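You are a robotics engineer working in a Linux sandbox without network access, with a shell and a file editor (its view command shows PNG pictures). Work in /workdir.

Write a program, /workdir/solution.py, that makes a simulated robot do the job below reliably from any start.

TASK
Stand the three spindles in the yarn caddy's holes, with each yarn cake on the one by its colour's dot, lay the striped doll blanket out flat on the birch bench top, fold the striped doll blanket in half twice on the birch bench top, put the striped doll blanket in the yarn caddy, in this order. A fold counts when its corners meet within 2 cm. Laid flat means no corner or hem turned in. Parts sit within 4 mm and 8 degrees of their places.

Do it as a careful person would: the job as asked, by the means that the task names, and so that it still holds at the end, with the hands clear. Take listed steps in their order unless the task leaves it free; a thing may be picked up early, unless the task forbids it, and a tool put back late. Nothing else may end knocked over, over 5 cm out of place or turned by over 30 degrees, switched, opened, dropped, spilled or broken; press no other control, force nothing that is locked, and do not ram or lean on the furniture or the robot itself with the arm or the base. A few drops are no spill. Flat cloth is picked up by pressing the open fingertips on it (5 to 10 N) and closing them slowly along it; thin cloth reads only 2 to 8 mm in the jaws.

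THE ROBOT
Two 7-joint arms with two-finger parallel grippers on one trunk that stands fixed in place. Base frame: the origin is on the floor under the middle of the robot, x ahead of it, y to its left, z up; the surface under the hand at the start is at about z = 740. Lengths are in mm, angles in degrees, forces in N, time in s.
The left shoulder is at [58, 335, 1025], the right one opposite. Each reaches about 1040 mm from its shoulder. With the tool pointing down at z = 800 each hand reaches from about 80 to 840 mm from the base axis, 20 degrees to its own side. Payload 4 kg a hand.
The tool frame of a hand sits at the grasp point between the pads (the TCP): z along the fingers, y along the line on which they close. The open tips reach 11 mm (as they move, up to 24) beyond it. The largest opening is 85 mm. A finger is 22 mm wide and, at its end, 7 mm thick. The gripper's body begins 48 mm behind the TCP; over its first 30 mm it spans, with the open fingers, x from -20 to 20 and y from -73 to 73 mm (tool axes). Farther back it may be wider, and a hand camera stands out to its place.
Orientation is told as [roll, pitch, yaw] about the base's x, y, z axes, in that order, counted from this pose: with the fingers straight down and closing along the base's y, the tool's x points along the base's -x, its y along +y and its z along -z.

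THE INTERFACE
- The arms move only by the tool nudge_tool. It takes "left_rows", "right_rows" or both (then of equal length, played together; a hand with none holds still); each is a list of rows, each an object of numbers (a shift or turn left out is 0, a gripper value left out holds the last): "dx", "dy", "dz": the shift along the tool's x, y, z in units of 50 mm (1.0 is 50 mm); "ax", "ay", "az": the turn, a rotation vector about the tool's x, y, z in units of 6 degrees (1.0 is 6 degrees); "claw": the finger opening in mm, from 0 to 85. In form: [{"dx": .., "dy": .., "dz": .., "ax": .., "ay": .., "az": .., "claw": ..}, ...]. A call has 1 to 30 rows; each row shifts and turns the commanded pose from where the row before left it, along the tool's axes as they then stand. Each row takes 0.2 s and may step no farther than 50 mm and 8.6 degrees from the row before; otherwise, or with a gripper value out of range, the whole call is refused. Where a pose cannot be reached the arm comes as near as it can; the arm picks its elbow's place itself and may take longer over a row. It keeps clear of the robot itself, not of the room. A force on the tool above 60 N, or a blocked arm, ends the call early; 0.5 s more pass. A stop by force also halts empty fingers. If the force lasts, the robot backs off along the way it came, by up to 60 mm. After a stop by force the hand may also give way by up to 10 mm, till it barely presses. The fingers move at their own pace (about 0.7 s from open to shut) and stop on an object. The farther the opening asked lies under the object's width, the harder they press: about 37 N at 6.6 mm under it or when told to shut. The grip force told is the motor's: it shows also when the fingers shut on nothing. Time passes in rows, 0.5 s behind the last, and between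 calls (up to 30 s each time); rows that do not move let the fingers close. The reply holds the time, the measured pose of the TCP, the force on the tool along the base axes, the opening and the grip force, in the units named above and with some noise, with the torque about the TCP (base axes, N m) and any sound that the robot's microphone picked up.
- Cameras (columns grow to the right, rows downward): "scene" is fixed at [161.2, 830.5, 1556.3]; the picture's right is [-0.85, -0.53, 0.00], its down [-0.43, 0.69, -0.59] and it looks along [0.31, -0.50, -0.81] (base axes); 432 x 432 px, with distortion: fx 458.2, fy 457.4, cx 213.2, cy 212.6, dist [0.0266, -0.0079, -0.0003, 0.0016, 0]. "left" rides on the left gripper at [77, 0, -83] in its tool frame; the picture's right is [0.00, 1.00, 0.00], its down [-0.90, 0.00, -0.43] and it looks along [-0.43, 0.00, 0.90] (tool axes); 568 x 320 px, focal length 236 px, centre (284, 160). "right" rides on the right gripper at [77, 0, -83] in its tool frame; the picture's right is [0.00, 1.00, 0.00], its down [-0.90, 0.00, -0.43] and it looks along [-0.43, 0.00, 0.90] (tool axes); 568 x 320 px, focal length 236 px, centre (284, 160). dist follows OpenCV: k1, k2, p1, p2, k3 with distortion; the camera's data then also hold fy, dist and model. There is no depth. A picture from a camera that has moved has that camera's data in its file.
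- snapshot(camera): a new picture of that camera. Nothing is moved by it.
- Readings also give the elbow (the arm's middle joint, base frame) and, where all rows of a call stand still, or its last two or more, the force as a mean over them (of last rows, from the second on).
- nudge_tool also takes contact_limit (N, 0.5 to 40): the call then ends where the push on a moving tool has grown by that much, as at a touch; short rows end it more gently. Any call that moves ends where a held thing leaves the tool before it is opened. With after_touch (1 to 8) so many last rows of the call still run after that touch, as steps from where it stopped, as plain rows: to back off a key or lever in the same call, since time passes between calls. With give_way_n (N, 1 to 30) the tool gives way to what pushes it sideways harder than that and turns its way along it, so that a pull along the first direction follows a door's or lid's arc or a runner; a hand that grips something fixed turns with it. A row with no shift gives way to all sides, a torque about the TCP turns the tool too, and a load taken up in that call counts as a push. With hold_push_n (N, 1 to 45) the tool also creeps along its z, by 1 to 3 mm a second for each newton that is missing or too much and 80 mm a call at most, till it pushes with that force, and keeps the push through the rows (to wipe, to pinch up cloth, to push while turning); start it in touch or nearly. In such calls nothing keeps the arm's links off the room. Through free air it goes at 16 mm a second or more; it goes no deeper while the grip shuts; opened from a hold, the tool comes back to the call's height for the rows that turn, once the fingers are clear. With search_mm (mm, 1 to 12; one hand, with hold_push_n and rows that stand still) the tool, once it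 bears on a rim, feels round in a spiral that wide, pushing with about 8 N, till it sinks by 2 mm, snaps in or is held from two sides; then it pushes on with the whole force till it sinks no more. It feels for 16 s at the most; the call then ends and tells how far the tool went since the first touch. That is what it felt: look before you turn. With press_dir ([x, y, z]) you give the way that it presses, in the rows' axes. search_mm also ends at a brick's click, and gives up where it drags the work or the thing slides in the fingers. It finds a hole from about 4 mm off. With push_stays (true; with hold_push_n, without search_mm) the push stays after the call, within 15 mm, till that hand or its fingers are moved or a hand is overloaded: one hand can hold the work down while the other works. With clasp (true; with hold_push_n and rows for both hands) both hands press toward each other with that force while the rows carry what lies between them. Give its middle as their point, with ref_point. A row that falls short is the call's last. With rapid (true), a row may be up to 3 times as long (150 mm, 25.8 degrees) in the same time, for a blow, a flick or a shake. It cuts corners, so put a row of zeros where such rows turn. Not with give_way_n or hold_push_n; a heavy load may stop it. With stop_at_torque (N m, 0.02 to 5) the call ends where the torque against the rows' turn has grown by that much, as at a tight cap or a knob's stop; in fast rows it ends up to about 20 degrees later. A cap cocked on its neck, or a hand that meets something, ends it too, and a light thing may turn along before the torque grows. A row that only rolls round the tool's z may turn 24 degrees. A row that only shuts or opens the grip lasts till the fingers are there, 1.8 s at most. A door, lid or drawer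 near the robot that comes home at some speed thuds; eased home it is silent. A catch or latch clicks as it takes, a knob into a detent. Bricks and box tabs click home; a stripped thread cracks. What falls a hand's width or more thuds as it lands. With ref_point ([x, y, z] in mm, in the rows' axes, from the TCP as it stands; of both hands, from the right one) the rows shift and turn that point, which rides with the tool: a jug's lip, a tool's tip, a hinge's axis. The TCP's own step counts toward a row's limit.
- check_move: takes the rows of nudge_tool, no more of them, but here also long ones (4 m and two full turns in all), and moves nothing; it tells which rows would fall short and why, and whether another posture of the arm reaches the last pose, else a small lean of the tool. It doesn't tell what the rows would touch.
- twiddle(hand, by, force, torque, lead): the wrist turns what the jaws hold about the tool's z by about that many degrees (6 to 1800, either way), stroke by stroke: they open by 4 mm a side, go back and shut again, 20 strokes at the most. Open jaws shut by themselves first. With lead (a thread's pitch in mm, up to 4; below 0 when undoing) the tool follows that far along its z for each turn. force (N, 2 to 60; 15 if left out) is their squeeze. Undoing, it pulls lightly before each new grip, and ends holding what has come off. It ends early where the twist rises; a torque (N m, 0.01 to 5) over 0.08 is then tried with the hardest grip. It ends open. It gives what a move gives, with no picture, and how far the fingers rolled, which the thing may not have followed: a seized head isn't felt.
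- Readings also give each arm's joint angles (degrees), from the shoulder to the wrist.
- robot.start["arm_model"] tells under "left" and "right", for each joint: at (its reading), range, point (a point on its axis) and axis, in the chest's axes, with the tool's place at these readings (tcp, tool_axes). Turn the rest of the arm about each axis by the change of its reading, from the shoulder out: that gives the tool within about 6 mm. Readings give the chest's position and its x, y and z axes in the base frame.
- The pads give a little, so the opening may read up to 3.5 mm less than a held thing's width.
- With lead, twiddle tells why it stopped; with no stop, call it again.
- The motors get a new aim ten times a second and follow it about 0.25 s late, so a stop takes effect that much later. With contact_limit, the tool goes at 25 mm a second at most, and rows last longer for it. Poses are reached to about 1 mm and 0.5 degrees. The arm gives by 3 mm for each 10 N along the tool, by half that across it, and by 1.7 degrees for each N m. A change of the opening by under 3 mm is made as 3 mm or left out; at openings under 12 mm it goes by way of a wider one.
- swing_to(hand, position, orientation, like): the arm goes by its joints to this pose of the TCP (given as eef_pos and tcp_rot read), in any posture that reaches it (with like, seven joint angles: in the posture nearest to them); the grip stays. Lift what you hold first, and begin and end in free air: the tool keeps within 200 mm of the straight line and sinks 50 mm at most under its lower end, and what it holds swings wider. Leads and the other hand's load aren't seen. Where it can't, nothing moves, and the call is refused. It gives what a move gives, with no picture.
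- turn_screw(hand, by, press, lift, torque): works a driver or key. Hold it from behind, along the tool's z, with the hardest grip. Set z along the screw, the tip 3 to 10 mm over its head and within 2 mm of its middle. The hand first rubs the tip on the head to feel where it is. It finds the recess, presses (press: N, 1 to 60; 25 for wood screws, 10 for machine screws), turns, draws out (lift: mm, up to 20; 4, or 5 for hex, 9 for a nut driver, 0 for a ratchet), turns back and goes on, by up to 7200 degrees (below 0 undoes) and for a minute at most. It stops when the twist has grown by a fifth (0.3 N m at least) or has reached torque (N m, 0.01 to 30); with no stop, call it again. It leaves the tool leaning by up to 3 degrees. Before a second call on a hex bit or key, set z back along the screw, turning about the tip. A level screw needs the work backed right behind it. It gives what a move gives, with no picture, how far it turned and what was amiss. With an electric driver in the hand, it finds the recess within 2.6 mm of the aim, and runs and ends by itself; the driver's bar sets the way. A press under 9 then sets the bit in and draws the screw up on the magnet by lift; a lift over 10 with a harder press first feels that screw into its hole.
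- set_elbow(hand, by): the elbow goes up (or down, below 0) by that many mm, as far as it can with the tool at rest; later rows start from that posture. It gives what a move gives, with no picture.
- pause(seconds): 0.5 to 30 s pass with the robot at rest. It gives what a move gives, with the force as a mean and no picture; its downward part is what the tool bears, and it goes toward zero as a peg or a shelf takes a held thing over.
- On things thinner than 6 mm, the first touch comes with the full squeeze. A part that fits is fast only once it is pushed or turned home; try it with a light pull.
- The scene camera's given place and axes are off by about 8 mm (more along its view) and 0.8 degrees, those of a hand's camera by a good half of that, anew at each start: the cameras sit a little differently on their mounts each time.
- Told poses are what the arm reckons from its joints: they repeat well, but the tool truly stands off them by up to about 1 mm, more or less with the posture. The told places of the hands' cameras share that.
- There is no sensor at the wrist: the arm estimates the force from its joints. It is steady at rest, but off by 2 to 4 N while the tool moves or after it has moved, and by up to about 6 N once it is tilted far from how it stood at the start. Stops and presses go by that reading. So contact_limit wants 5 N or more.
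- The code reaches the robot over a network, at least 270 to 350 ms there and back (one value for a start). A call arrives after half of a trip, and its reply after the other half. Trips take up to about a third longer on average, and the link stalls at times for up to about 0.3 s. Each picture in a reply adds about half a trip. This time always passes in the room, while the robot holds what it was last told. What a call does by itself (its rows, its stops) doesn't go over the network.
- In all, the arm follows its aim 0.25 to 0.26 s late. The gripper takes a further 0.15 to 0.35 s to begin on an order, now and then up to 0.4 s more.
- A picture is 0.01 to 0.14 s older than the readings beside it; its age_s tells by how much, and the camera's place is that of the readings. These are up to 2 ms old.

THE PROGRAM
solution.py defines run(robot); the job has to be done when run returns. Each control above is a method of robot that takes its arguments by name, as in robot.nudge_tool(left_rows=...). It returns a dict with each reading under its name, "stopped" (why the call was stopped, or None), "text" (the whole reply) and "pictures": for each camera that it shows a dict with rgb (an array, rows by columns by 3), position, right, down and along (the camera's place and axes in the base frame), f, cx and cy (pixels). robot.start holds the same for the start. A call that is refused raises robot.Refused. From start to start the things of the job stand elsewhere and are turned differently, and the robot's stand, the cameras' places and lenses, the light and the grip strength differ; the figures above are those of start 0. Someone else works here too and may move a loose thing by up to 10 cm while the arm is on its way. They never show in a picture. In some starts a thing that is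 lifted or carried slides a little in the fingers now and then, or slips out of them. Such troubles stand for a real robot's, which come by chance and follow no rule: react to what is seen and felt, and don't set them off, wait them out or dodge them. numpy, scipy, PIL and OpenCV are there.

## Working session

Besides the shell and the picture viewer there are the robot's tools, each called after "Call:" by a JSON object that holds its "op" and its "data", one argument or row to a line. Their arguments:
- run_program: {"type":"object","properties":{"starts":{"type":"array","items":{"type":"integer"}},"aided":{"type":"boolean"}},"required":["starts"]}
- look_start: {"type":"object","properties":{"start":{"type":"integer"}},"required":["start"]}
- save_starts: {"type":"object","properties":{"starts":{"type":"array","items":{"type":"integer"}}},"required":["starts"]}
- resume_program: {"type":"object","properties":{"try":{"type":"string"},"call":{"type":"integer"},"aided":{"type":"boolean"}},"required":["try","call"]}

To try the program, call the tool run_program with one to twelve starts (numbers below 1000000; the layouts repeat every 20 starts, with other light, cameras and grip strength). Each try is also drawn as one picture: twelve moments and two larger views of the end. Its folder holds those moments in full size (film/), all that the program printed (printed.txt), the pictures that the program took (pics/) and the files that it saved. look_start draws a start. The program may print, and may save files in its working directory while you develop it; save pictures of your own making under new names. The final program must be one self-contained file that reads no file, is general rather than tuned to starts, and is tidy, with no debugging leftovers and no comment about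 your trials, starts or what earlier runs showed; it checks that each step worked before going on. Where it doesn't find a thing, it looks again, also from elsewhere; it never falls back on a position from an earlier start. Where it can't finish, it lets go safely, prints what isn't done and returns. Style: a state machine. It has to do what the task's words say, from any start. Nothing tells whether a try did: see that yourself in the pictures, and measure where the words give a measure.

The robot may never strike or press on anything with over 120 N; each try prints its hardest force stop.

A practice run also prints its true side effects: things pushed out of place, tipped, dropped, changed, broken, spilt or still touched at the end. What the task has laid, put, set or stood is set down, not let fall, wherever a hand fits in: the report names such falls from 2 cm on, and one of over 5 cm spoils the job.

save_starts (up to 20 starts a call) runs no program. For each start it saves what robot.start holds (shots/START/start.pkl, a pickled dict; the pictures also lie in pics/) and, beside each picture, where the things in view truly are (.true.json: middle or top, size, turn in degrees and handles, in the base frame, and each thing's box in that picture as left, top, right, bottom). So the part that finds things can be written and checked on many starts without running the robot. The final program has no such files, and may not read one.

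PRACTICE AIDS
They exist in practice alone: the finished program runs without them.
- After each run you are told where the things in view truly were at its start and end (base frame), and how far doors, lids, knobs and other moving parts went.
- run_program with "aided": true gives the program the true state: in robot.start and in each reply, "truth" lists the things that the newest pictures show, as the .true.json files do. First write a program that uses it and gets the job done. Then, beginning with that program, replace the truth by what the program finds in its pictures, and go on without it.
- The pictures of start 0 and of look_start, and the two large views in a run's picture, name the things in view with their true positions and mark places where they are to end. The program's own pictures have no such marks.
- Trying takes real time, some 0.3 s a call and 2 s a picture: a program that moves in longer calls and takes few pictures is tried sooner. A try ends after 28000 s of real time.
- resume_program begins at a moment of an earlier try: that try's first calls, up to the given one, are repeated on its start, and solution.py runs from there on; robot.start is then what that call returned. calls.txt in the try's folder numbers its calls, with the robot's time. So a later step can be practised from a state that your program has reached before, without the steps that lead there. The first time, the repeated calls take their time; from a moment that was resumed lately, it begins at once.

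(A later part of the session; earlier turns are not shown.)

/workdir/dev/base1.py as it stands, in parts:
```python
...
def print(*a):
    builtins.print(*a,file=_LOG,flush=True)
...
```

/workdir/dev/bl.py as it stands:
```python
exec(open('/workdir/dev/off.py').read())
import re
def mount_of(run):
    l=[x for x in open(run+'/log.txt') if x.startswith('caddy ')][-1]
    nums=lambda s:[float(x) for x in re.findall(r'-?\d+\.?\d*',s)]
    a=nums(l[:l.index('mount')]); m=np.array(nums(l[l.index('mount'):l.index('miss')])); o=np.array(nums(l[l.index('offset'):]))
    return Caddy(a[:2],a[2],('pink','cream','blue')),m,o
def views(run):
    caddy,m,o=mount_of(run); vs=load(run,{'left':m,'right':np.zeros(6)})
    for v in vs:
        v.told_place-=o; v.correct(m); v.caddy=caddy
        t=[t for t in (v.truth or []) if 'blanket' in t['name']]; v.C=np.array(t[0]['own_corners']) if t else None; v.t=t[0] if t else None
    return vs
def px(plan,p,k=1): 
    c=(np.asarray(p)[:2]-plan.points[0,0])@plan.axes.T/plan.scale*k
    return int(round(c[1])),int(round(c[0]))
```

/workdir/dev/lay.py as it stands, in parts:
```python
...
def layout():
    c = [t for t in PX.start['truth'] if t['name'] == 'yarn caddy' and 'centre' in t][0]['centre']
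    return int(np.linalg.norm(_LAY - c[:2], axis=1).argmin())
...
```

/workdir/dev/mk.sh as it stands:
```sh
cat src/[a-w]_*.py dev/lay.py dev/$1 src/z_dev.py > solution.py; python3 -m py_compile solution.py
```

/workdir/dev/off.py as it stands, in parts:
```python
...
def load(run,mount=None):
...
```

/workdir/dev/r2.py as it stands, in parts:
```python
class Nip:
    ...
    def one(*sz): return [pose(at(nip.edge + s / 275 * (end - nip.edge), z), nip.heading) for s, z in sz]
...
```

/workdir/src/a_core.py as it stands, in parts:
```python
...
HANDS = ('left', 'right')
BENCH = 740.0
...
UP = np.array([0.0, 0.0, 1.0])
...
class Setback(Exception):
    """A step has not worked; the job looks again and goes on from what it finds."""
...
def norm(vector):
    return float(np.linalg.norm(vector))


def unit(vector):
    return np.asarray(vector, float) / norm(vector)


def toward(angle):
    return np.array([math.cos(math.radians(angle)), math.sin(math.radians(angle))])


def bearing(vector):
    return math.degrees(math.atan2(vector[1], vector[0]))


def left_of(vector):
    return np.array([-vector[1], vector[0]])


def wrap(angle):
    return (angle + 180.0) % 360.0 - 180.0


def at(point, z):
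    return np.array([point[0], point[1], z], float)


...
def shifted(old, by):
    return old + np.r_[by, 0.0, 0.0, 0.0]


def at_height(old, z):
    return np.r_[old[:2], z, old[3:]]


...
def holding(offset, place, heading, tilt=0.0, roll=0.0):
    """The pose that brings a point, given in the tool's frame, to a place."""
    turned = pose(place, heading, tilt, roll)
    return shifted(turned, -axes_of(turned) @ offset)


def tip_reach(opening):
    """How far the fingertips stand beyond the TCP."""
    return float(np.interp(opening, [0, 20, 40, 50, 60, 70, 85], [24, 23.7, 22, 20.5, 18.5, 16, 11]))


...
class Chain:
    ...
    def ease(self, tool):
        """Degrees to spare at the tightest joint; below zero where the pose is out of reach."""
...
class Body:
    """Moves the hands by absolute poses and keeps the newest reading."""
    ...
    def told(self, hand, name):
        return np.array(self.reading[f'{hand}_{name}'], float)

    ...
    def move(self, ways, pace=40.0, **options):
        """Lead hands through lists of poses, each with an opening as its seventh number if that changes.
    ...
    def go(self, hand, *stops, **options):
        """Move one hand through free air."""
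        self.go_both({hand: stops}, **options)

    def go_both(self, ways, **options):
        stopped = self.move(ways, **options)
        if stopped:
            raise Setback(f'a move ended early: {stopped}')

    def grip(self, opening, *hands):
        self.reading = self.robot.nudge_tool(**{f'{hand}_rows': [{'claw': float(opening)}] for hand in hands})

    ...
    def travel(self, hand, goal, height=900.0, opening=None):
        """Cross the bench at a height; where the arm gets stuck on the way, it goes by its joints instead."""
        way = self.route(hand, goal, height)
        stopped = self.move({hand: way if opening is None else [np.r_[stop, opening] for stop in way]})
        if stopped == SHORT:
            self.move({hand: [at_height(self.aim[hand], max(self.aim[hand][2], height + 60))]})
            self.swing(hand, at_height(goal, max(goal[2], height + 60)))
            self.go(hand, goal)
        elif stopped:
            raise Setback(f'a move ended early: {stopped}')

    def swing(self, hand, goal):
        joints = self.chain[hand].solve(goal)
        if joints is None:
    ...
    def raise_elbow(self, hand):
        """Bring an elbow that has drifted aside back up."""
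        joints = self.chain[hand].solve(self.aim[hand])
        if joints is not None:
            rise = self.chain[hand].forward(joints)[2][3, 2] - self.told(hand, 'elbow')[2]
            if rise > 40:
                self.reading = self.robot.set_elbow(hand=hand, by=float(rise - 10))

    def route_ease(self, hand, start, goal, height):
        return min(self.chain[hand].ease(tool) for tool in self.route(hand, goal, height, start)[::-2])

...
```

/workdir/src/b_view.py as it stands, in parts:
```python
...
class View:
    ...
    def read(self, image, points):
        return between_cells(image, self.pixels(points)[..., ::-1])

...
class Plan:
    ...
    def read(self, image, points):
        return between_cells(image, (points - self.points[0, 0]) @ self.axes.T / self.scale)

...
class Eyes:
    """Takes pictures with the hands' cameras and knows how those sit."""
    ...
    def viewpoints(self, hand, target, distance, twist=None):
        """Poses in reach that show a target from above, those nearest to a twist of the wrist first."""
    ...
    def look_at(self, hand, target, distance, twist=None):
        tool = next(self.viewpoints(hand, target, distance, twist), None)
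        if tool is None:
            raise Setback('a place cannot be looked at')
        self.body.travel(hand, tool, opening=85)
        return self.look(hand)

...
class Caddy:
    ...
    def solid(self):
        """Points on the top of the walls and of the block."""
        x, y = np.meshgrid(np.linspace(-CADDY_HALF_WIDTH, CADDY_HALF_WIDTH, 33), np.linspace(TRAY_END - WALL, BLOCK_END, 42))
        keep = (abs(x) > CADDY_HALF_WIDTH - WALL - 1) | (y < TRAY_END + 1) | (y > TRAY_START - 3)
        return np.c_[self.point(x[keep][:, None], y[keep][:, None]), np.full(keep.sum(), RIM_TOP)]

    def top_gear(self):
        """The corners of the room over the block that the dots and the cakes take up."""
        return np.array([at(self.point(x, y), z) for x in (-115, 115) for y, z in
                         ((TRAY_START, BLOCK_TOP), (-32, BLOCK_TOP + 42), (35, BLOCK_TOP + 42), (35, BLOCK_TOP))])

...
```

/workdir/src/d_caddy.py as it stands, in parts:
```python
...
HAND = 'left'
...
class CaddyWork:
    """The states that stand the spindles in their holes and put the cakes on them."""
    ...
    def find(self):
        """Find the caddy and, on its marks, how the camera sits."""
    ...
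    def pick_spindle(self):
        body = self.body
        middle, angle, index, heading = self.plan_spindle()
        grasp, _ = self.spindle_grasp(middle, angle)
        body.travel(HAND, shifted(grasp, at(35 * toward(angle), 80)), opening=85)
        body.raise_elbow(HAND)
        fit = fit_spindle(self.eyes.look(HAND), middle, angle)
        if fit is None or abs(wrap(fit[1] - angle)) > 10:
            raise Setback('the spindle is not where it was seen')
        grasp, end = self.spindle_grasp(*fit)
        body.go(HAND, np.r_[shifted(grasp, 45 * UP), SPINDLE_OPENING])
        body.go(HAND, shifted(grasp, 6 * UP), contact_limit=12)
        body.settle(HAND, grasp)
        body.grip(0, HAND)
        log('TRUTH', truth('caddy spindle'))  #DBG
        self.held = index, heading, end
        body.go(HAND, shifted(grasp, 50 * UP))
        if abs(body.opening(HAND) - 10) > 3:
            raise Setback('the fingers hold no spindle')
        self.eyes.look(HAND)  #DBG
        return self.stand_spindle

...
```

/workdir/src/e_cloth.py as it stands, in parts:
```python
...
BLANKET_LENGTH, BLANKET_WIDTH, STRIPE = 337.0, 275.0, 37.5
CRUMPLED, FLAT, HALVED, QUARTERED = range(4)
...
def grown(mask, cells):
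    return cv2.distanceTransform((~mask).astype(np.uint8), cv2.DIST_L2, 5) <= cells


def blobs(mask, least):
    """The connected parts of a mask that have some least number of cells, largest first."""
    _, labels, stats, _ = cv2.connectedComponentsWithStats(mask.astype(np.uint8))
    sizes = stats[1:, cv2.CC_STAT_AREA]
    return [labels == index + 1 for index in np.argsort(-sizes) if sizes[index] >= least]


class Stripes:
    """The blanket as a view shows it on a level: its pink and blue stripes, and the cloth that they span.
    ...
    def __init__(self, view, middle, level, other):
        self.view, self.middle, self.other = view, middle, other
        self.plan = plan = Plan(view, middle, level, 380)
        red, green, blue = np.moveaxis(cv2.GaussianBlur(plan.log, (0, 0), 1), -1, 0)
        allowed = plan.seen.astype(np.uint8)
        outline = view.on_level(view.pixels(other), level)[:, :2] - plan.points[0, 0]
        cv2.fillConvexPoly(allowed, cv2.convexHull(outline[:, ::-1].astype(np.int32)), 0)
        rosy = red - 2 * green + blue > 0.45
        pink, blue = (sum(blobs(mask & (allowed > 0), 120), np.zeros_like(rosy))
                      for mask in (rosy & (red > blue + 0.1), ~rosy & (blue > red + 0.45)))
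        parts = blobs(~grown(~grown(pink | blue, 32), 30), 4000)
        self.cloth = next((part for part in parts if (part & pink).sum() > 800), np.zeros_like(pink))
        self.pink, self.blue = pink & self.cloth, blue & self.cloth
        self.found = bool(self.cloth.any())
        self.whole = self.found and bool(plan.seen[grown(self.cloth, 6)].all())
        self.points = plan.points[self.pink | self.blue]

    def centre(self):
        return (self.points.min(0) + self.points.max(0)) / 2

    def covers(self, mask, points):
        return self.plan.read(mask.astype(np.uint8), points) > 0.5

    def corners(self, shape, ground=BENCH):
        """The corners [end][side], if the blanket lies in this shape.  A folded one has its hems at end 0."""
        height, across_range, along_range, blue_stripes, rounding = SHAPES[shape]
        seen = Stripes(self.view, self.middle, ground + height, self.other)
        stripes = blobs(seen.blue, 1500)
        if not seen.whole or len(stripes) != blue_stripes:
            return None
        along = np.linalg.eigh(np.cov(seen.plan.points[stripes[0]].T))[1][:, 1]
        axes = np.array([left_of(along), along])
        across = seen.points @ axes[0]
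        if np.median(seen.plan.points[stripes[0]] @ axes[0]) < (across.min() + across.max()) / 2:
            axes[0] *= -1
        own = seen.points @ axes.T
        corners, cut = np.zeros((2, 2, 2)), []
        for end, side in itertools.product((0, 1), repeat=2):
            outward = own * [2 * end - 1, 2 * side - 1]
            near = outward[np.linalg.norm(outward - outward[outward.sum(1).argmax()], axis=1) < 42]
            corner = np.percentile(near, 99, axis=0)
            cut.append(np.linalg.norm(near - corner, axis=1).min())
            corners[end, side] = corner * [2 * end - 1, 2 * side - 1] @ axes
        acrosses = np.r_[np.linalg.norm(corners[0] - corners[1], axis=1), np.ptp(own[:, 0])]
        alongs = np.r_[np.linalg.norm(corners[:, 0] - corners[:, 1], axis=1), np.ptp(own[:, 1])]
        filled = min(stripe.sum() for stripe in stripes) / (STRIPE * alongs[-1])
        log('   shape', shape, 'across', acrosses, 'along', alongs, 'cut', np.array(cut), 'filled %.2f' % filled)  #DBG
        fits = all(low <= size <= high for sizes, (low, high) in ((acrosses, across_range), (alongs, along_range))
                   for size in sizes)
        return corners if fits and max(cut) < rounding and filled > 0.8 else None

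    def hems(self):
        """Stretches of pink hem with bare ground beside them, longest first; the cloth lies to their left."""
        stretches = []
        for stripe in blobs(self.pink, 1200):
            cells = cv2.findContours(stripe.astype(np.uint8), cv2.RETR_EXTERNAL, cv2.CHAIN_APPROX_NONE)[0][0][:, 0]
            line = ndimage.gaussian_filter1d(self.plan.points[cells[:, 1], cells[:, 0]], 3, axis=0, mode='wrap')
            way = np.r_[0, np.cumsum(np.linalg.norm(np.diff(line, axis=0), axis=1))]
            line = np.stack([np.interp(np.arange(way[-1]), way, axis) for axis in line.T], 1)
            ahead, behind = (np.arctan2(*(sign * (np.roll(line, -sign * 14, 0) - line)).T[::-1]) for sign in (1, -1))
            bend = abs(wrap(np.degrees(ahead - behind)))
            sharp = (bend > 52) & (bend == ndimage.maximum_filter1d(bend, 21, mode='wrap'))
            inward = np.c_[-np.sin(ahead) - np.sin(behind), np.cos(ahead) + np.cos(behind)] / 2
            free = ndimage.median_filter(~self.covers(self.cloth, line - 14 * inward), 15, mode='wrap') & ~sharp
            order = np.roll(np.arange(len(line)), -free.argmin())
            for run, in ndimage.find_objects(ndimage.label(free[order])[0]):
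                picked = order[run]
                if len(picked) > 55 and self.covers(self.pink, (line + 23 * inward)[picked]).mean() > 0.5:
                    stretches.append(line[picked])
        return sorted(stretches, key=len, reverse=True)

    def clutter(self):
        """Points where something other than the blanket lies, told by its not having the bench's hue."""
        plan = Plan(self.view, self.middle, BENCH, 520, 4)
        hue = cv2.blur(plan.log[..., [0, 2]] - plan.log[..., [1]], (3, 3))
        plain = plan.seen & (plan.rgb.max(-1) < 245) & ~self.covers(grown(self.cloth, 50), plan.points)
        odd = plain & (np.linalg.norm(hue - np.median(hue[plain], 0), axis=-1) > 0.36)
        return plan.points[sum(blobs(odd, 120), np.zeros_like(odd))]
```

View /workdir/tmp/m.png

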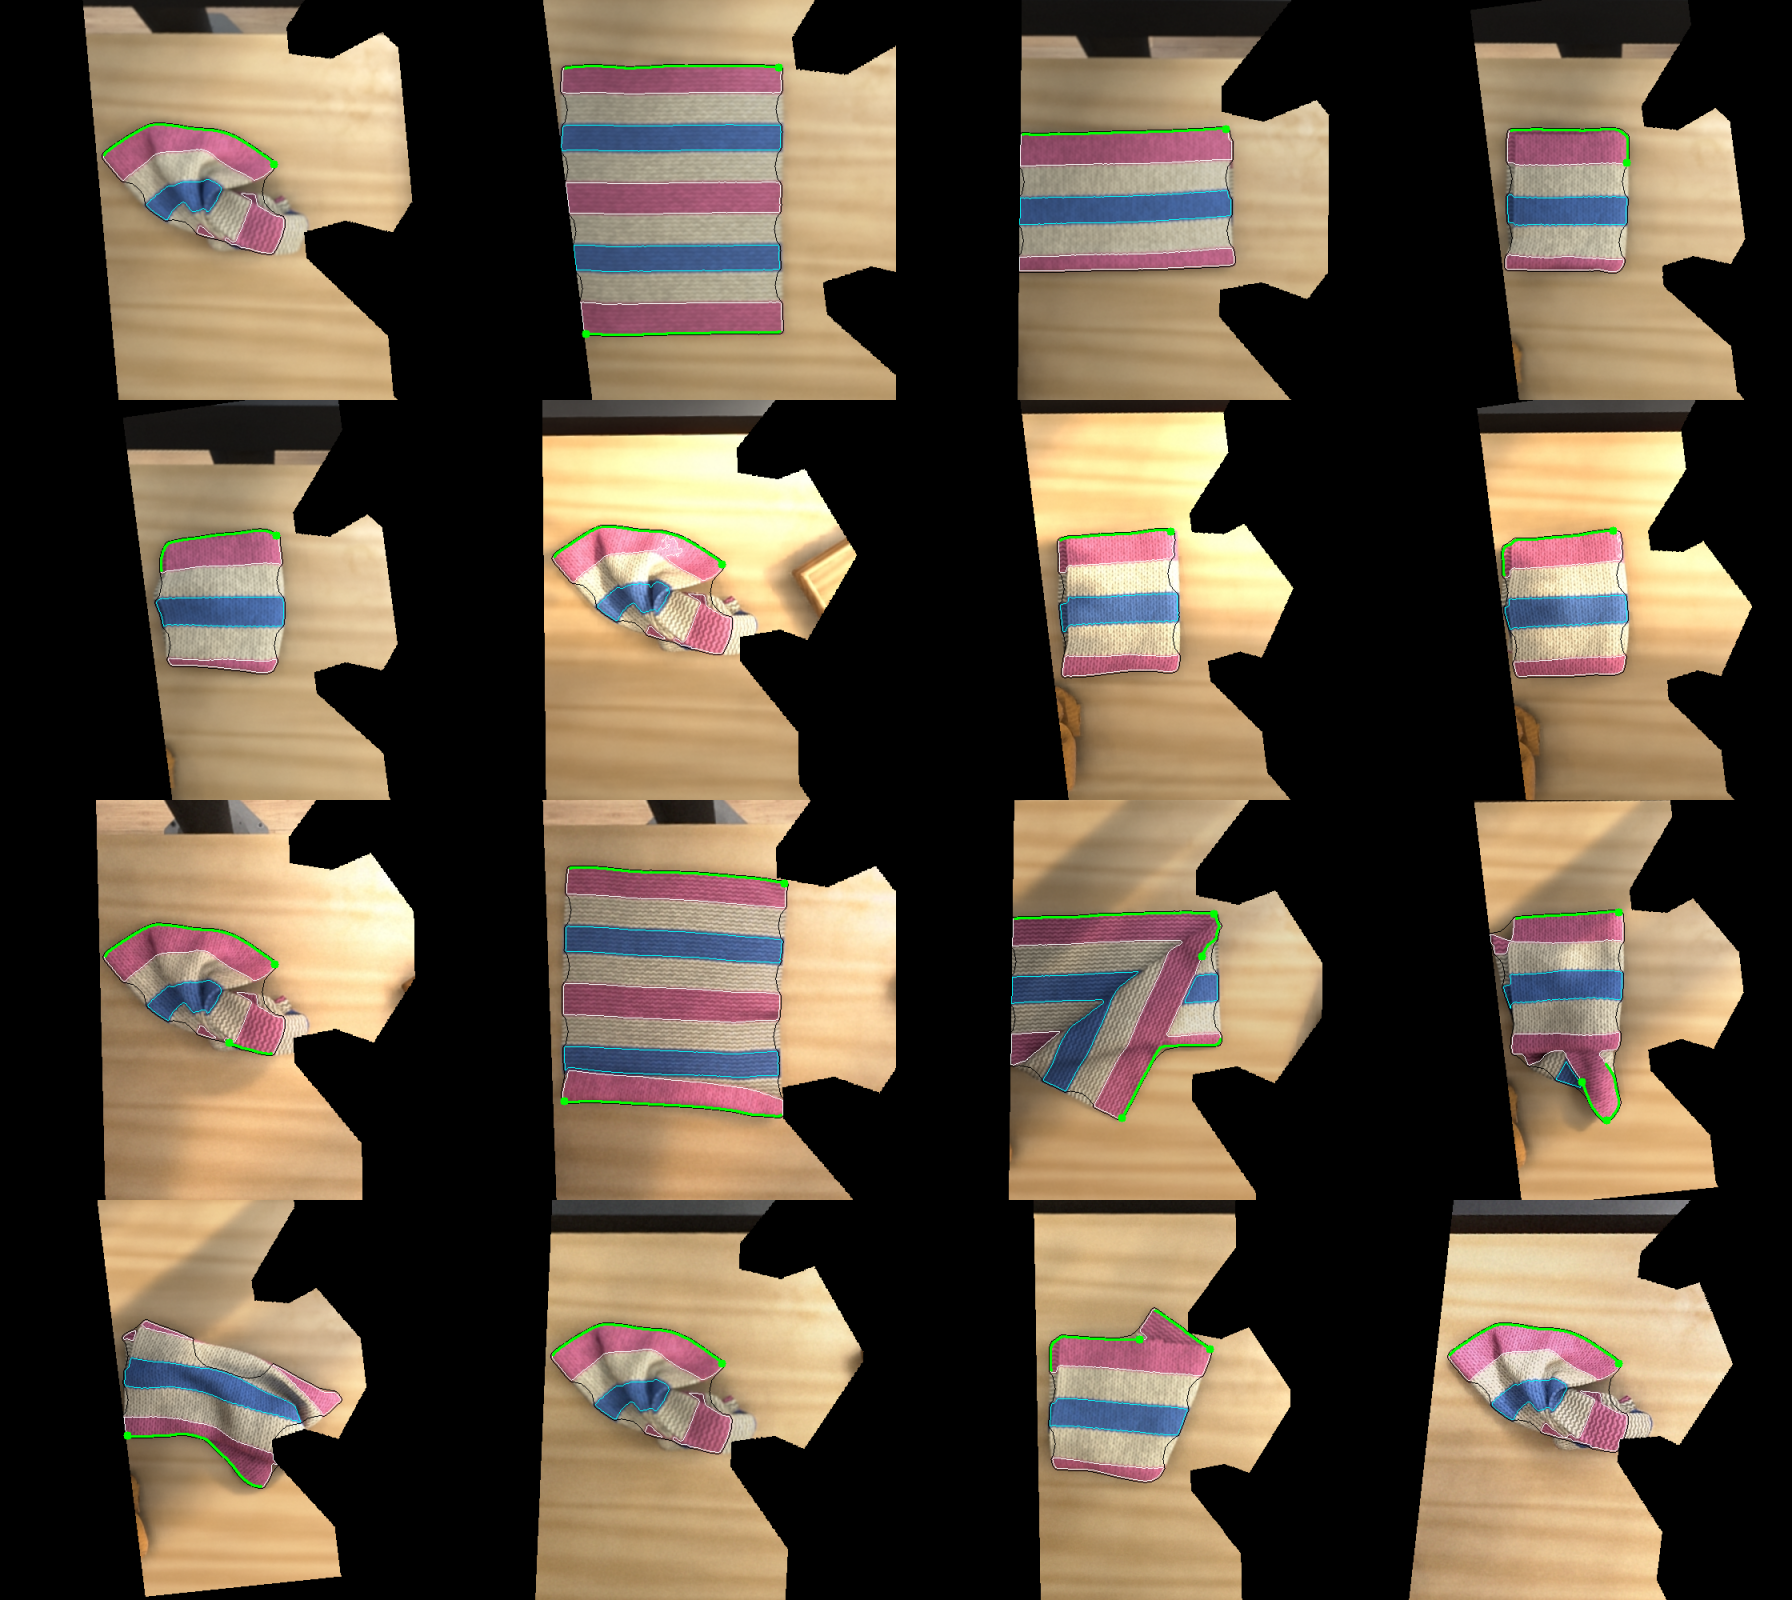

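```bash
cd /workdir && python3 - <<'E'
p='/workdir/src/e_cloth.py'; s=open(p).read()
s=s.replace('''        rosy = red - 2 * green + blue > 0.45
        pink, blue = (sum(blobs(mask & (allowed > 0), 120), np.zeros_like(rosy))
                      for mask in (rosy & (red > blue + 0.1), ~rosy & (blue > red + 0.45)))
''','''        least = np.where(plan.rgb[..., 2] > 240, 0.2, 0.42)
        rosy = red - 2 * green + blue > least
        pink, blue = (sum(blobs(mask & (allowed > 0), 120), np.zeros_like(rosy))
                      for mask in (rosy & (red > blue - 0.15), ~rosy & (blue - red > least)))
''')
s=s.replace('''"""Stretches of pink hem with bare ground beside them, longest first; the cloth lies to their left."""''','''"""Stretches of pink hem with bare ground beside them, best first; the cloth lies to their left."""''')
s=s.replace('''                    stretches.append(line[picked])
        return sorted(stretches, key=len, reverse=True)''','''                    open_behind = self.covers(self.blue, (line + 2.5 * STRIPE * inward)[picked]).mean()
                    stretches.append((len(picked) * (1 + open_behind), line[picked]))
        return [line for _, line in sorted(stretches, key=lambda stretch: -stretch[0])]''')
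open(p,'w').write(s)
p='/workdir/src/a_core.py'; s=open(p).read()
s=s.replace('''        self.reading = self.robot.nudge_tool(**{f'{hand}_rows': [{'claw': float(opening)}] for hand in hands})''','''        self.move({hand: [np.r_[self.aim[hand], opening]] for hand in hands})''')
s=s.replace('''        elif stopped:
            raise Setback(f'a move ended early: {stopped}')

    def swing''','''        elif stopped:
            raise Setback(f'a move ended early: {stopped}')
        self.raise_elbow(hand)

    def swing''')
s=s.replace("if rise > 40:","if rise > 60:")
open(p,'w').write(s)
p='/workdir/src/d_caddy.py'; s=open(p).read()
s=s.replace("        body.raise_elbow(HAND)\n","")
open(p,'w').write(s)
E
cat > src/f_blanket.py <<'E'
# ---------------------------------------------------------------- spreading, folding and stowing the blanket

FAR_HEM = 665.0            # both hands reach the whole blanket when its far hem lies here
BLANKET_SEARCH = ((450, 80), (450, -150), (480, 300), (650, 100), (450, 550))
FOLD_SHIFT = 7.0           # the inner layer needs less cloth round the second crease, so it is laid aside by this
PACKET_THICKNESS, PACKET_LEAN = 11.0, 25.0
# Ways of the fingertips as (distance, height over the ground), the distance counted from where the edge is to end.
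LAY_WAY = ((280, 235), (340, 345), (335, 305), (280, 215), (187, 115), (87, 37), (27, 21))
FIRST_FOLD_WAY = ((297, 56), (247, 116), (172, 141), (107, 121), (61, 71), (47, 41), (44, 24))
SECOND_FOLD_WAY = ((233, 46), (193, 86), (138, 106), (83, 91), (47, 56), (34, 26))


class Nip:
    """How a hand takes an edge of cloth: one fingertip pins it, a bite inside the edge, and the other sweeps it up.

    The side is 1 where the hand's camera is to the left of the outward direction, else -1.  On thick cloth the
    hand leans outward, so that the outer fingertip still reaches the ground.
    """

    def __init__(self, hand, edge, outward, side, bite=34.0, thickness=0.0, tilt=0.0, ground=BENCH):
        self.hand, self.edge, self.outward, self.side = hand, np.array(edge, float), unit(outward), side
        self.bite, self.thickness, self.tilt, self.ground = bite, thickness, tilt, ground
        self.heading = bearing(outward) + 90 * side
        self.widest = bite + (10 if thickness else 7)

    def pose(self, inward, height, opening=5.0):
        """The pose with the inner fingertip so far inside the edge, and the outer one so high over the ground."""
        lean = min(math.asin(min(1, self.thickness / (opening + 6.5))), math.radians(PACKET_LEAN))
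        place = at(self.edge - inward * self.outward, self.ground + height + (opening + 6.5) * math.sin(lean))
        inner_tip = np.array([0, -self.side * opening / 2, tip_reach(opening)])
        return holding(inner_tip, place, self.heading, self.tilt, self.side * math.degrees(lean))

    def ready(self, height):
        return self.pose(self.bite, height, self.widest)

    def closing(self):
        press = -1 if self.thickness else 1
        return [np.r_[self.pose(self.bite, press, opening), opening if opening > 8 else 0]
                for opening in np.r_[np.arange(self.widest - 4, 11, -4), 6]]


class BlanketWork:
    """The states that spread the blanket, fold it twice and lay it in the caddy's tray."""

    def __init__(self, body, eyes, caddy_work):
        self.body, self.eyes, self.caddy_work = body, eyes, caddy_work
        self.shape, self.stowed = CRUMPLED, False
        self.place = np.array(BLANKET_SEARCH[0], float)
        self.stripes = self.corners = None
        self.misses = 0
        self.way_down = {}

    def look(self, place, distance=440):
        self.body.park('right')
        target = at(place - [distance / 14, 0], BENCH)
        view = self.eyes.look_at('left', target, distance, -bearing(place - self.body.chain['left'].base))
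        return Stripes(view, place, BENCH + 6, self.caddy_work.caddy.top_gear())

    def survey(self):
        """Find the blanket, see how it lies and choose what comes next."""
        for place in (self.place, *np.array(BLANKET_SEARCH, float)):
            stripes = self.look(place)
            if stripes.found:
                break
        else:
            raise Setback('the blanket does not show')
        if not stripes.whole or norm(stripes.centre() - place) > 70:
            stripes = self.look(stripes.centre())
        if not stripes.found:
            raise Setback('the blanket does not show')
        self.stripes, self.place = stripes, stripes.centre()
        log('survey', self.place, stripes.whole, [len(hem) for hem in stripes.hems()]); corners()  #DBG
        for shape in range(min(self.shape + 1, QUARTERED), CRUMPLED, -1):
            self.corners = stripes.corners(shape)
            if self.corners is not None:
                log('SHAPE', shape, self.corners.reshape(4, 2).round().astype(int).tolist())  #DBG
                self.shape = shape
                return {FLAT: self.fold_once, HALVED: self.fold_twice, QUARTERED: self.stow}[shape]
        self.shape = CRUMPLED
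        return self.spread

    # ---- holding cloth

    def in_reach(self, nip):
        return min(self.body.chain[nip.hand].ease(nip.ready(height)) for height in (0, 100)) > 4

    def pinch(self, nips):
        """Take edges of the cloth, after a last look whether it still lies as it did."""
        body, hands = self.body, [nip.hand for nip in nips]
        for nip in nips:
            body.travel(nip.hand, nip.ready(100), opening=nip.widest)
        if self.stripes.has_moved(self.eyes.look('left')):
            raise Setback('the blanket has been moved')
        body.go_both({nip.hand: [nip.ready(25)] for nip in nips})
        if body.move({nip.hand: [nip.closing()[0][:6] * 0 + nip.ready(-1 if nip.thickness else 1)] for nip in nips}, pace=5, contact_limit=22):
            for nip in nips:
                nip.ground += max(0, body.aim[nip.hand][2] - nip.ready(2)[2])
        self.way_down = {hand: [body.aim[hand]] for hand in hands}
        body.go_both({nip.hand: nip.closing() for nip in nips})
        body.grip(0, *hands)
        corners('pinched')  #DBG
        if min(body.opening(hand) for hand in hands) < 2.2:
            raise Setback('the fingers have missed the cloth')

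    def release(self, opening, aside):
        """Open the hands, shift them aside while they do, and lift them."""
        body, hands = self.body, list(self.way_down)
        self.way_down = {}
        body.move({hand: [np.r_[shifted(body.aim[hand], at(aside * share, 0)), opening * share]
                          for share in (0.25, 0.5, 0.75, 1, 1, 1)] for hand in hands})
        body.go_both({hand: [shifted(body.aim[hand], 80 * UP)] for hand in hands})

    def let_go(self):
        """Put down what the hands still hold."""
        if self.way_down:
            self.body.move(self.way_down, pace=25)
            self.release(50, np.zeros(2))

    # ---- spreading

    def lane(self):
        """How far to the left the flat blanket keeps best clear of the other things."""
        points = np.vstack([self.stripes.clutter(), self.caddy_work.caddy.solid()[:, :2]])
        beside = points[abs(points[:, 0] - FAR_HEM + BLANKET_LENGTH / 2) < BLANKET_LENGTH / 2 + 25, 1]
        lanes = np.arange(-80, 181, 5.0)
        room = np.min(abs(beside - lanes[:, None]) - BLANKET_WIDTH / 2, axis=1, initial=45)
        log('   lane', lanes[np.argmax(room - 0.1 * abs(lanes - 60))], room.max())  #DBG
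        return lanes[np.argmax(room - 0.1 * abs(lanes - 60))]

    def holds(self):
        """Ways to take the crumpled blanket, best first: the nips, and the length of hem between them."""
        floor_at = self.caddy_work.caddy.floor_at

        def nip_on(hem, index, hand, side, tilt=0.0):
            outward = -left_of(hem[index + 16] - hem[index - 16])
            return Nip(hand, hem[index], outward, side, tilt=tilt, ground=floor_at(hem[index]))

        hems = self.stripes.hems()
        for hem in (hem for hem in hems if len(hem) > 210):
            first, second = HANDS if hem[0, 1] > hem[-1, 1] else HANDS[::-1]
            for sides in ((-1, 1), (1, 1), (-1, -1)):
                nips = [nip_on(hem, 40, first, sides[0], -6), nip_on(hem, len(hem) - 41, second, sides[1], -6)]
                if norm(nips[0].edge - nips[1].edge) > (130 if sides == (-1, 1) else 185) and all(map(self.in_reach, nips)):
                    yield nips, len(hem) - 81
                    break
        singles = [[nip_on(hem, index, hand, side) for hand in HANDS for side in (1, -1)]
                   for hem in hems for index in (24, len(hem) - 25)]
        for angle in (180, 90, 270, 0):
            edge = self.stripes.points[(self.stripes.points @ toward(angle)).argmax()] - 14 * toward(angle)
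            singles.append([Nip(hand, edge, toward(angle), side, ground=floor_at(edge)) for hand in HANDS for side in (1, -1)])
        for choices in singles:
            nip = next(filter(self.in_reach, choices), None)
            if nip:
                yield [nip], 0

    def spread(self):
        """Lift the blanket by a hem till it hangs free, and draw it out over the bench."""
        body, lane = self.body, self.lane()
        holds = list(itertools.islice(self.holds(), self.misses + 1))
        if not holds:
            raise Setback('the blanket is out of reach')
        nips, span = holds[self.misses % len(holds)]
        log('   hold', [(nip.hand, nip.edge, round(nip.heading)) for nip in nips], span)  #DBG
        self.misses += 1
        self.pinch(nips)
        ways = {}
        for nip in nips:
            y = lane + (span / 2 if nip.hand == 'left' else -span / 2)
            heading = math.copysign(90, wrap(nip.heading))
            ways[nip.hand] = [pose([FAR_HEM - back, y, BENCH + 24 + height * (1 if span else 1.2)], heading, nip.tilt)
                              for back, height in LAY_WAY]
        self.way_down = {hand: way[3:] for hand, way in ways.items()}
        body.go_both({hand: [at_height(body.aim[hand], 850), *way[:2]] for hand, way in ways.items()}, pace=25)
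        corners('hang') if PX.snapshot(camera='scene') else 0  #DBG
        body.go_both({hand: way[2:] for hand, way in ways.items()}, pace=25)
        self.release(56, np.array([30.0, 0.0]))
        self.place, self.misses = np.array([FAR_HEM - BLANKET_LENGTH / 2, lane]), 0
        return self.survey

    # ---- folding

    def fold(self, nips, ends, way):
        """Carry edges over to where they are to end.  Returns False where that is out of reach."""
        ways = {nip.hand: [pose(at(end + back * unit(nip.edge - end), BENCH + 24 + height), nip.heading)
                           for back, height in way] for nip, end in zip(nips, ends)}
        if not all(self.in_reach(nip) and self.body.chain[nip.hand].ease(ways[nip.hand][-1]) > 4 for nip in nips):
            return False
        self.pinch(nips)
        self.way_down = {nip.hand: [ways[nip.hand][2], ways[nip.hand][0], nip.pose(27, 21)] for nip in nips}
        self.body.go_both(ways, pace=25)
        self.release(60, np.zeros(2))
        return True

    def fold_once(self):
        """Lay the far hem on the near one."""
        near, far = (pair[np.argsort(-pair[:, 1])] for pair in self.corners[np.argsort(self.corners[..., 0].sum(1))])
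        leftward = unit(far[0] - far[1])
        insets = np.array([-14 * leftward, 14 * leftward])
        nips = [Nip(hand, edge, -left_of(leftward), 1) for hand, edge in zip(HANDS, far + insets)]
        if leftward[1] < 0.8 or not self.fold(nips, near + insets - FOLD_SHIFT * leftward, FIRST_FOLD_WAY):
            return self.spread
        self.place = (3 * near + far).mean(0) / 4
        return self.survey

    def fold_twice(self):
        """Lay the left half on the right one."""
        right, left = np.argsort(self.corners[..., 1].sum(0))
        leftward, edge = unit(self.corners[1, left] - self.corners[1, right]), self.corners[:, left].mean(0)
        nip = Nip('left', edge - FOLD_SHIFT / 2 * leftward, leftward, -1)
        if not self.fold([nip], [edge - BLANKET_WIDTH * leftward], SECOND_FOLD_WAY):
            return self.spread
        self.place = edge - 0.75 * BLANKET_WIDTH * leftward
        return self.survey

    def stow(self):
        return None
E
python3 - <<'E'
p='/workdir/src/f_blanket.py'; s=open(p).read()
s=s.replace("[nip.closing()[0][:6] * 0 + nip.ready(-1 if nip.thickness else 1)]","[nip.ready(nip.press)]")
s=s.replace('''        press = -1 if self.thickness else 1
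        return [np.r_[self.pose(self.bite, press, opening)''','''        return [np.r_[self.pose(self.bite, self.press, opening)''')
s=s.replace("        self.widest = bite + (10 if thickness else 7)","        self.widest, self.press = (bite + 10, -1) if thickness else (bite + 8, 1)")
open(p,'w').write(s)
p='/workdir/src/a_core.py'; s=open(p).read()
s=s.replace('''    def route_ease(''','''    def park(self, hand):
        """Bring a hand up in front of its own arm's base, out of the other's way."""
        place = at(self.chain[hand].base + [270, 0], 1080)
        if norm(self.aim[hand][:3] - place) > 20:
            self.travel(hand, pose(place, 0), opening=85)

    def route_ease(''')
open(p,'w').write(s)
p='/workdir/src/e_cloth.py'; s=open(p).read()
s=s.replace('''    def corners(self''','''    def has_moved(self, view):
        """Whether a newer view shows the stripes elsewhere, as far as both views see the same ground."""
        now = Stripes(view, self.middle, self.level, self.other)
        both = self.plan.seen & now.plan.seen
        old, new = ((stripes.pink | stripes.blue) & both for stripes in (self, now))
        strays = (old & ~grown(new, 14)).sum() + (new & ~grown(old, 14)).sum()
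        log('   moved?', old.sum(), new.sum(), strays)  #DBG
        return strays > 400 + 0.3 * old.sum()

    def corners(self''')
s=s.replace("self.view, self.middle, self.other = view, middle, other","self.view, self.middle, self.level, self.other = view, middle, level, other")
open(p,'w').write(s)
E
cat > dev/r3.py <<'E'
def run(robot):
    body = Body(robot); eyes = Eyes(body); work = CaddyWork(body, eyes); bw = BlanketWork(body, eyes, work)
    L = layout(); k = [1, 2, 3, 5, 6, 7, 8, 10, 11, 12, 13, 17].index(L)
    body.park('right'); work.find()
    state = bw.survey; n = 0
    while state != bw.stow and n < 14:
        log('STATE', state.__name__); n += 1
        try: state = state()
        except Setback as e:
            log('SETBACK', e); bw.let_go(); state = bw.survey
    if state != bw.stow: return
    for j in range(4):
        kind = ['diag46', 'diag58', 'sidemid', 'side40', 'hemmid', 'hem35'][(k + j * (1 if k < 6 else 5)) % 6]
        C = corners('before'); c = bw.corners
        side = int(np.argmin(np.linalg.norm(c[0] - C[:, :2].mean(0), axis=1)))
        k0 = c[0, side]; u = unit(c[0, 1 - side] - k0); n = unit(c[1, side] - k0)
        edge, out, length, bite = {'diag46': (k0 + 2 * (u + n), -u - n, 215, 46), 'diag58': (k0 + 2 * (u + n), -u - n, 215, 58), 'sidemid': (k0 + 80 * n, -u, 143, 50),
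                                   'side40': (k0 + 40 * n, -u, 165, 50), 'hemmid': (k0 + 68 * u, -n, 170, 46), 'hem35': (k0 + 35 * u, -n, 180, 46)}[kind]
        log('VARIANT', kind)
        nip = Nip('left', edge, out, 1, bite, PACKET_THICKNESS)
        try:
            bw.pinch([nip]); log('OPEN', body.opening('left'), body.told('left', 'finger_force'), body.told('left', 'force'))
            def held(*sz): return [nip.pose(s, z, 12) for s, z in sz]
            body.go('left', *held((bite + 5, 45), (bite + 40, 105), (length - 15, length + 10)), pace=25); corners('carried'); PX.snapshot(camera='scene')
            log('OPEN', body.opening('left'))
            body.go('left', *held((length - 15, length - bite + 20), (length - 45, length - bite - 5), (bite + 15, 45), (bite - 10, 6)), pace=25)
            body.grip(50, 'left'); bw.way_down = {}
            body.go('left', *held((bite - 30, 31), (bite - 30, 110)), pace=25)
        except Setback as e:
            log('SETBACK', e); bw.let_go()
        if bw.survey() != bw.stow: break
E
sh dev/mk.sh r3.py; cat > tmp/a.py <<'E'
exec(open('/workdir/dev/bl.py').read())
def log(*a): print(*a)
import types
st0=pickle.load(open('/workdir/shots/12/start.pkl','rb'))
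body=Body(types.SimpleNamespace(start=st0)); eyes=Eyes(body); work=CaddyWork(body,eyes); bw=BlanketWork(body,eyes,work)
for s in (0,3,4,9,12):
  vs=views(f'runs/022_start{s}')
  for v in vs[5:7]:
    work.caddy=v.caddy; bw.stripes=Stripes(v,np.array(v.t['centre'][:2]),746,v.caddy.top_gear()); bw.lane()
    for nips,span in itertools.islice(bw.holds(),2): print(s,[(n.hand,n.edge,round(n.heading),n.closing()[-1][:2]) for n in nips],span)
for p in ((450,80),(497,130),(497,30),(410,-30),(450,-150),(650,100),(450,550),(480,300)):
    p=np.array(p,float); t=next(eyes.viewpoints('left',at(p-[440/14,0],740),440,-bearing(p-body.chain['left'].base)),None); print(p,t)
E
python3 tmp/a.py
```

```text
   lane 60.0 45.0
0 [('left', array([378., 202.]), 57, array([405.3, 187.1])), ('right', array([366.5,  52.4]), -59, array([394.3,  66.3]))] 157
0 [('left', array([387. , 215.1]), 235, array([412.6, 197.5]))] 0
   lane 60.0 45.0
0 [('left', array([338. , 174.6]), 89, array([369. , 176.8])), ('right', array([338. , -13.7]), 269, array([368.9, -16.9]))] 188
0 [('right', array([674.,  13.]), -90, array([643. ,  10.5])), ('left', array([671.1, 175.9]), 88, array([640.2, 179.2]))] 163
   lane 60.0 45.0
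3 [('left', array([327.2,  50.9]), 57, array([354.6,  36.1])), ('right', array([316.3, -97.8]), -59, array([344.2, -84. ]))] 156
3 [('left', array([336.3,  64. ]), 235, array([361.7,  46.3]))] 0
   lane 60.0 45.0
3 [('left', array([337. ,  93.9]), -270, array([368. ,  96.4])), ('right', array([341.8, -80.8]), -88, array([372.8, -82.3]))] 174
3 [('right', array([675.8, -80.2]), -92, array([644.7, -81.7])), ('left', array([669. ,  92.4]), 88, array([638.1,  95.9]))] 173
   lane 60.0 45.0
4 [('left', array([427.6, 153. ]), 57, array([455. , 138.2])), ('right', array([417.1,   3.4]), -58, array([444.7,  17.7]))] 157
4 [('left', array([436.8, 166.1]), 235, array([462.1, 148.3]))] 0
   lane 60.0 45.0
4 [('left', array([357.1, 160.5]), 84, array([388.2, 159.8])), ('right', array([344.8, -27.9]), 265, array([375.5, -32.8]))] 189
4 [('right', array([636.6, -35.8]), -91, array([605.5, -37.8])), ('left', array([652.2, 155.2]), 81, array([622. , 162.5]))] 192
   lane 50.0 45.0
9 [('left', array([327. ,   1.8]), 58, array([354.5, -12.7])), ('right', array([ 316.7, -146.5]), -58, array([ 344.3, -132.2]))] 156
9 [('left', array([335.9,  15.1]), 236, array([361.5,  -2.4]))] 0
   lane 50.0 45.0
9 [('right', array([675.5, -83.7]), -91, array([644.5, -85.8])), ('left', array([671.1, 101. ]), 88, array([640.2, 104.5]))] 185
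9 [('left', array([336. , 100.6]), -269, array([367. , 103.3])), ('right', array([342. , -81.7]), -90, array([373. , -84.2]))] 182
   lane 60.0 45.0
12 [('left', array([329., 201.]), 59, array([356.7, 187. ])), ('right', array([318.7,  54.4]), -57, array([346.1,  69.1]))] 154
12 [('left', array([337.5, 214.6]), 236, array([363.4, 197.4]))] 0
   lane 60.0 45.0
12 [('left', array([342., 164.]), -268, array([372.9, 167.4])), ('right', array([350. , -20.4]), -88, array([381.1, -22. ]))] 185
12 [('right', array([683.8,   9.9]), -88, array([652.9,   6.4])), ('left', array([676. , 175.5]), 91, array([645. , 177.7]))] 166
[450.  80.] [ 335.5   87.1 1069.5   -4.9   25.     0. ]
[497. 130.] [ 382.4  124.5 1069.5    3.8   25.     0. ]
[497.  30.] [ 382.8   39.4 1069.5   -6.5   25.     0. ]
[410. -30.] [ 295.4  -24.9 1069.5   -3.5   25.     0. ]
[ 450. -150.] [ 336.1 -138.1 1069.5   -8.2   25.     0. ]
[650. 100.] [ 535.9  110.7 1069.5   -7.4   25.     0. ]
[450. 550.] [ 335.3  547.8 1069.5    1.5   25.     0. ]
[480. 300.] [ 365.5  306.4 1069.5   -4.4   25.     0. ]
```

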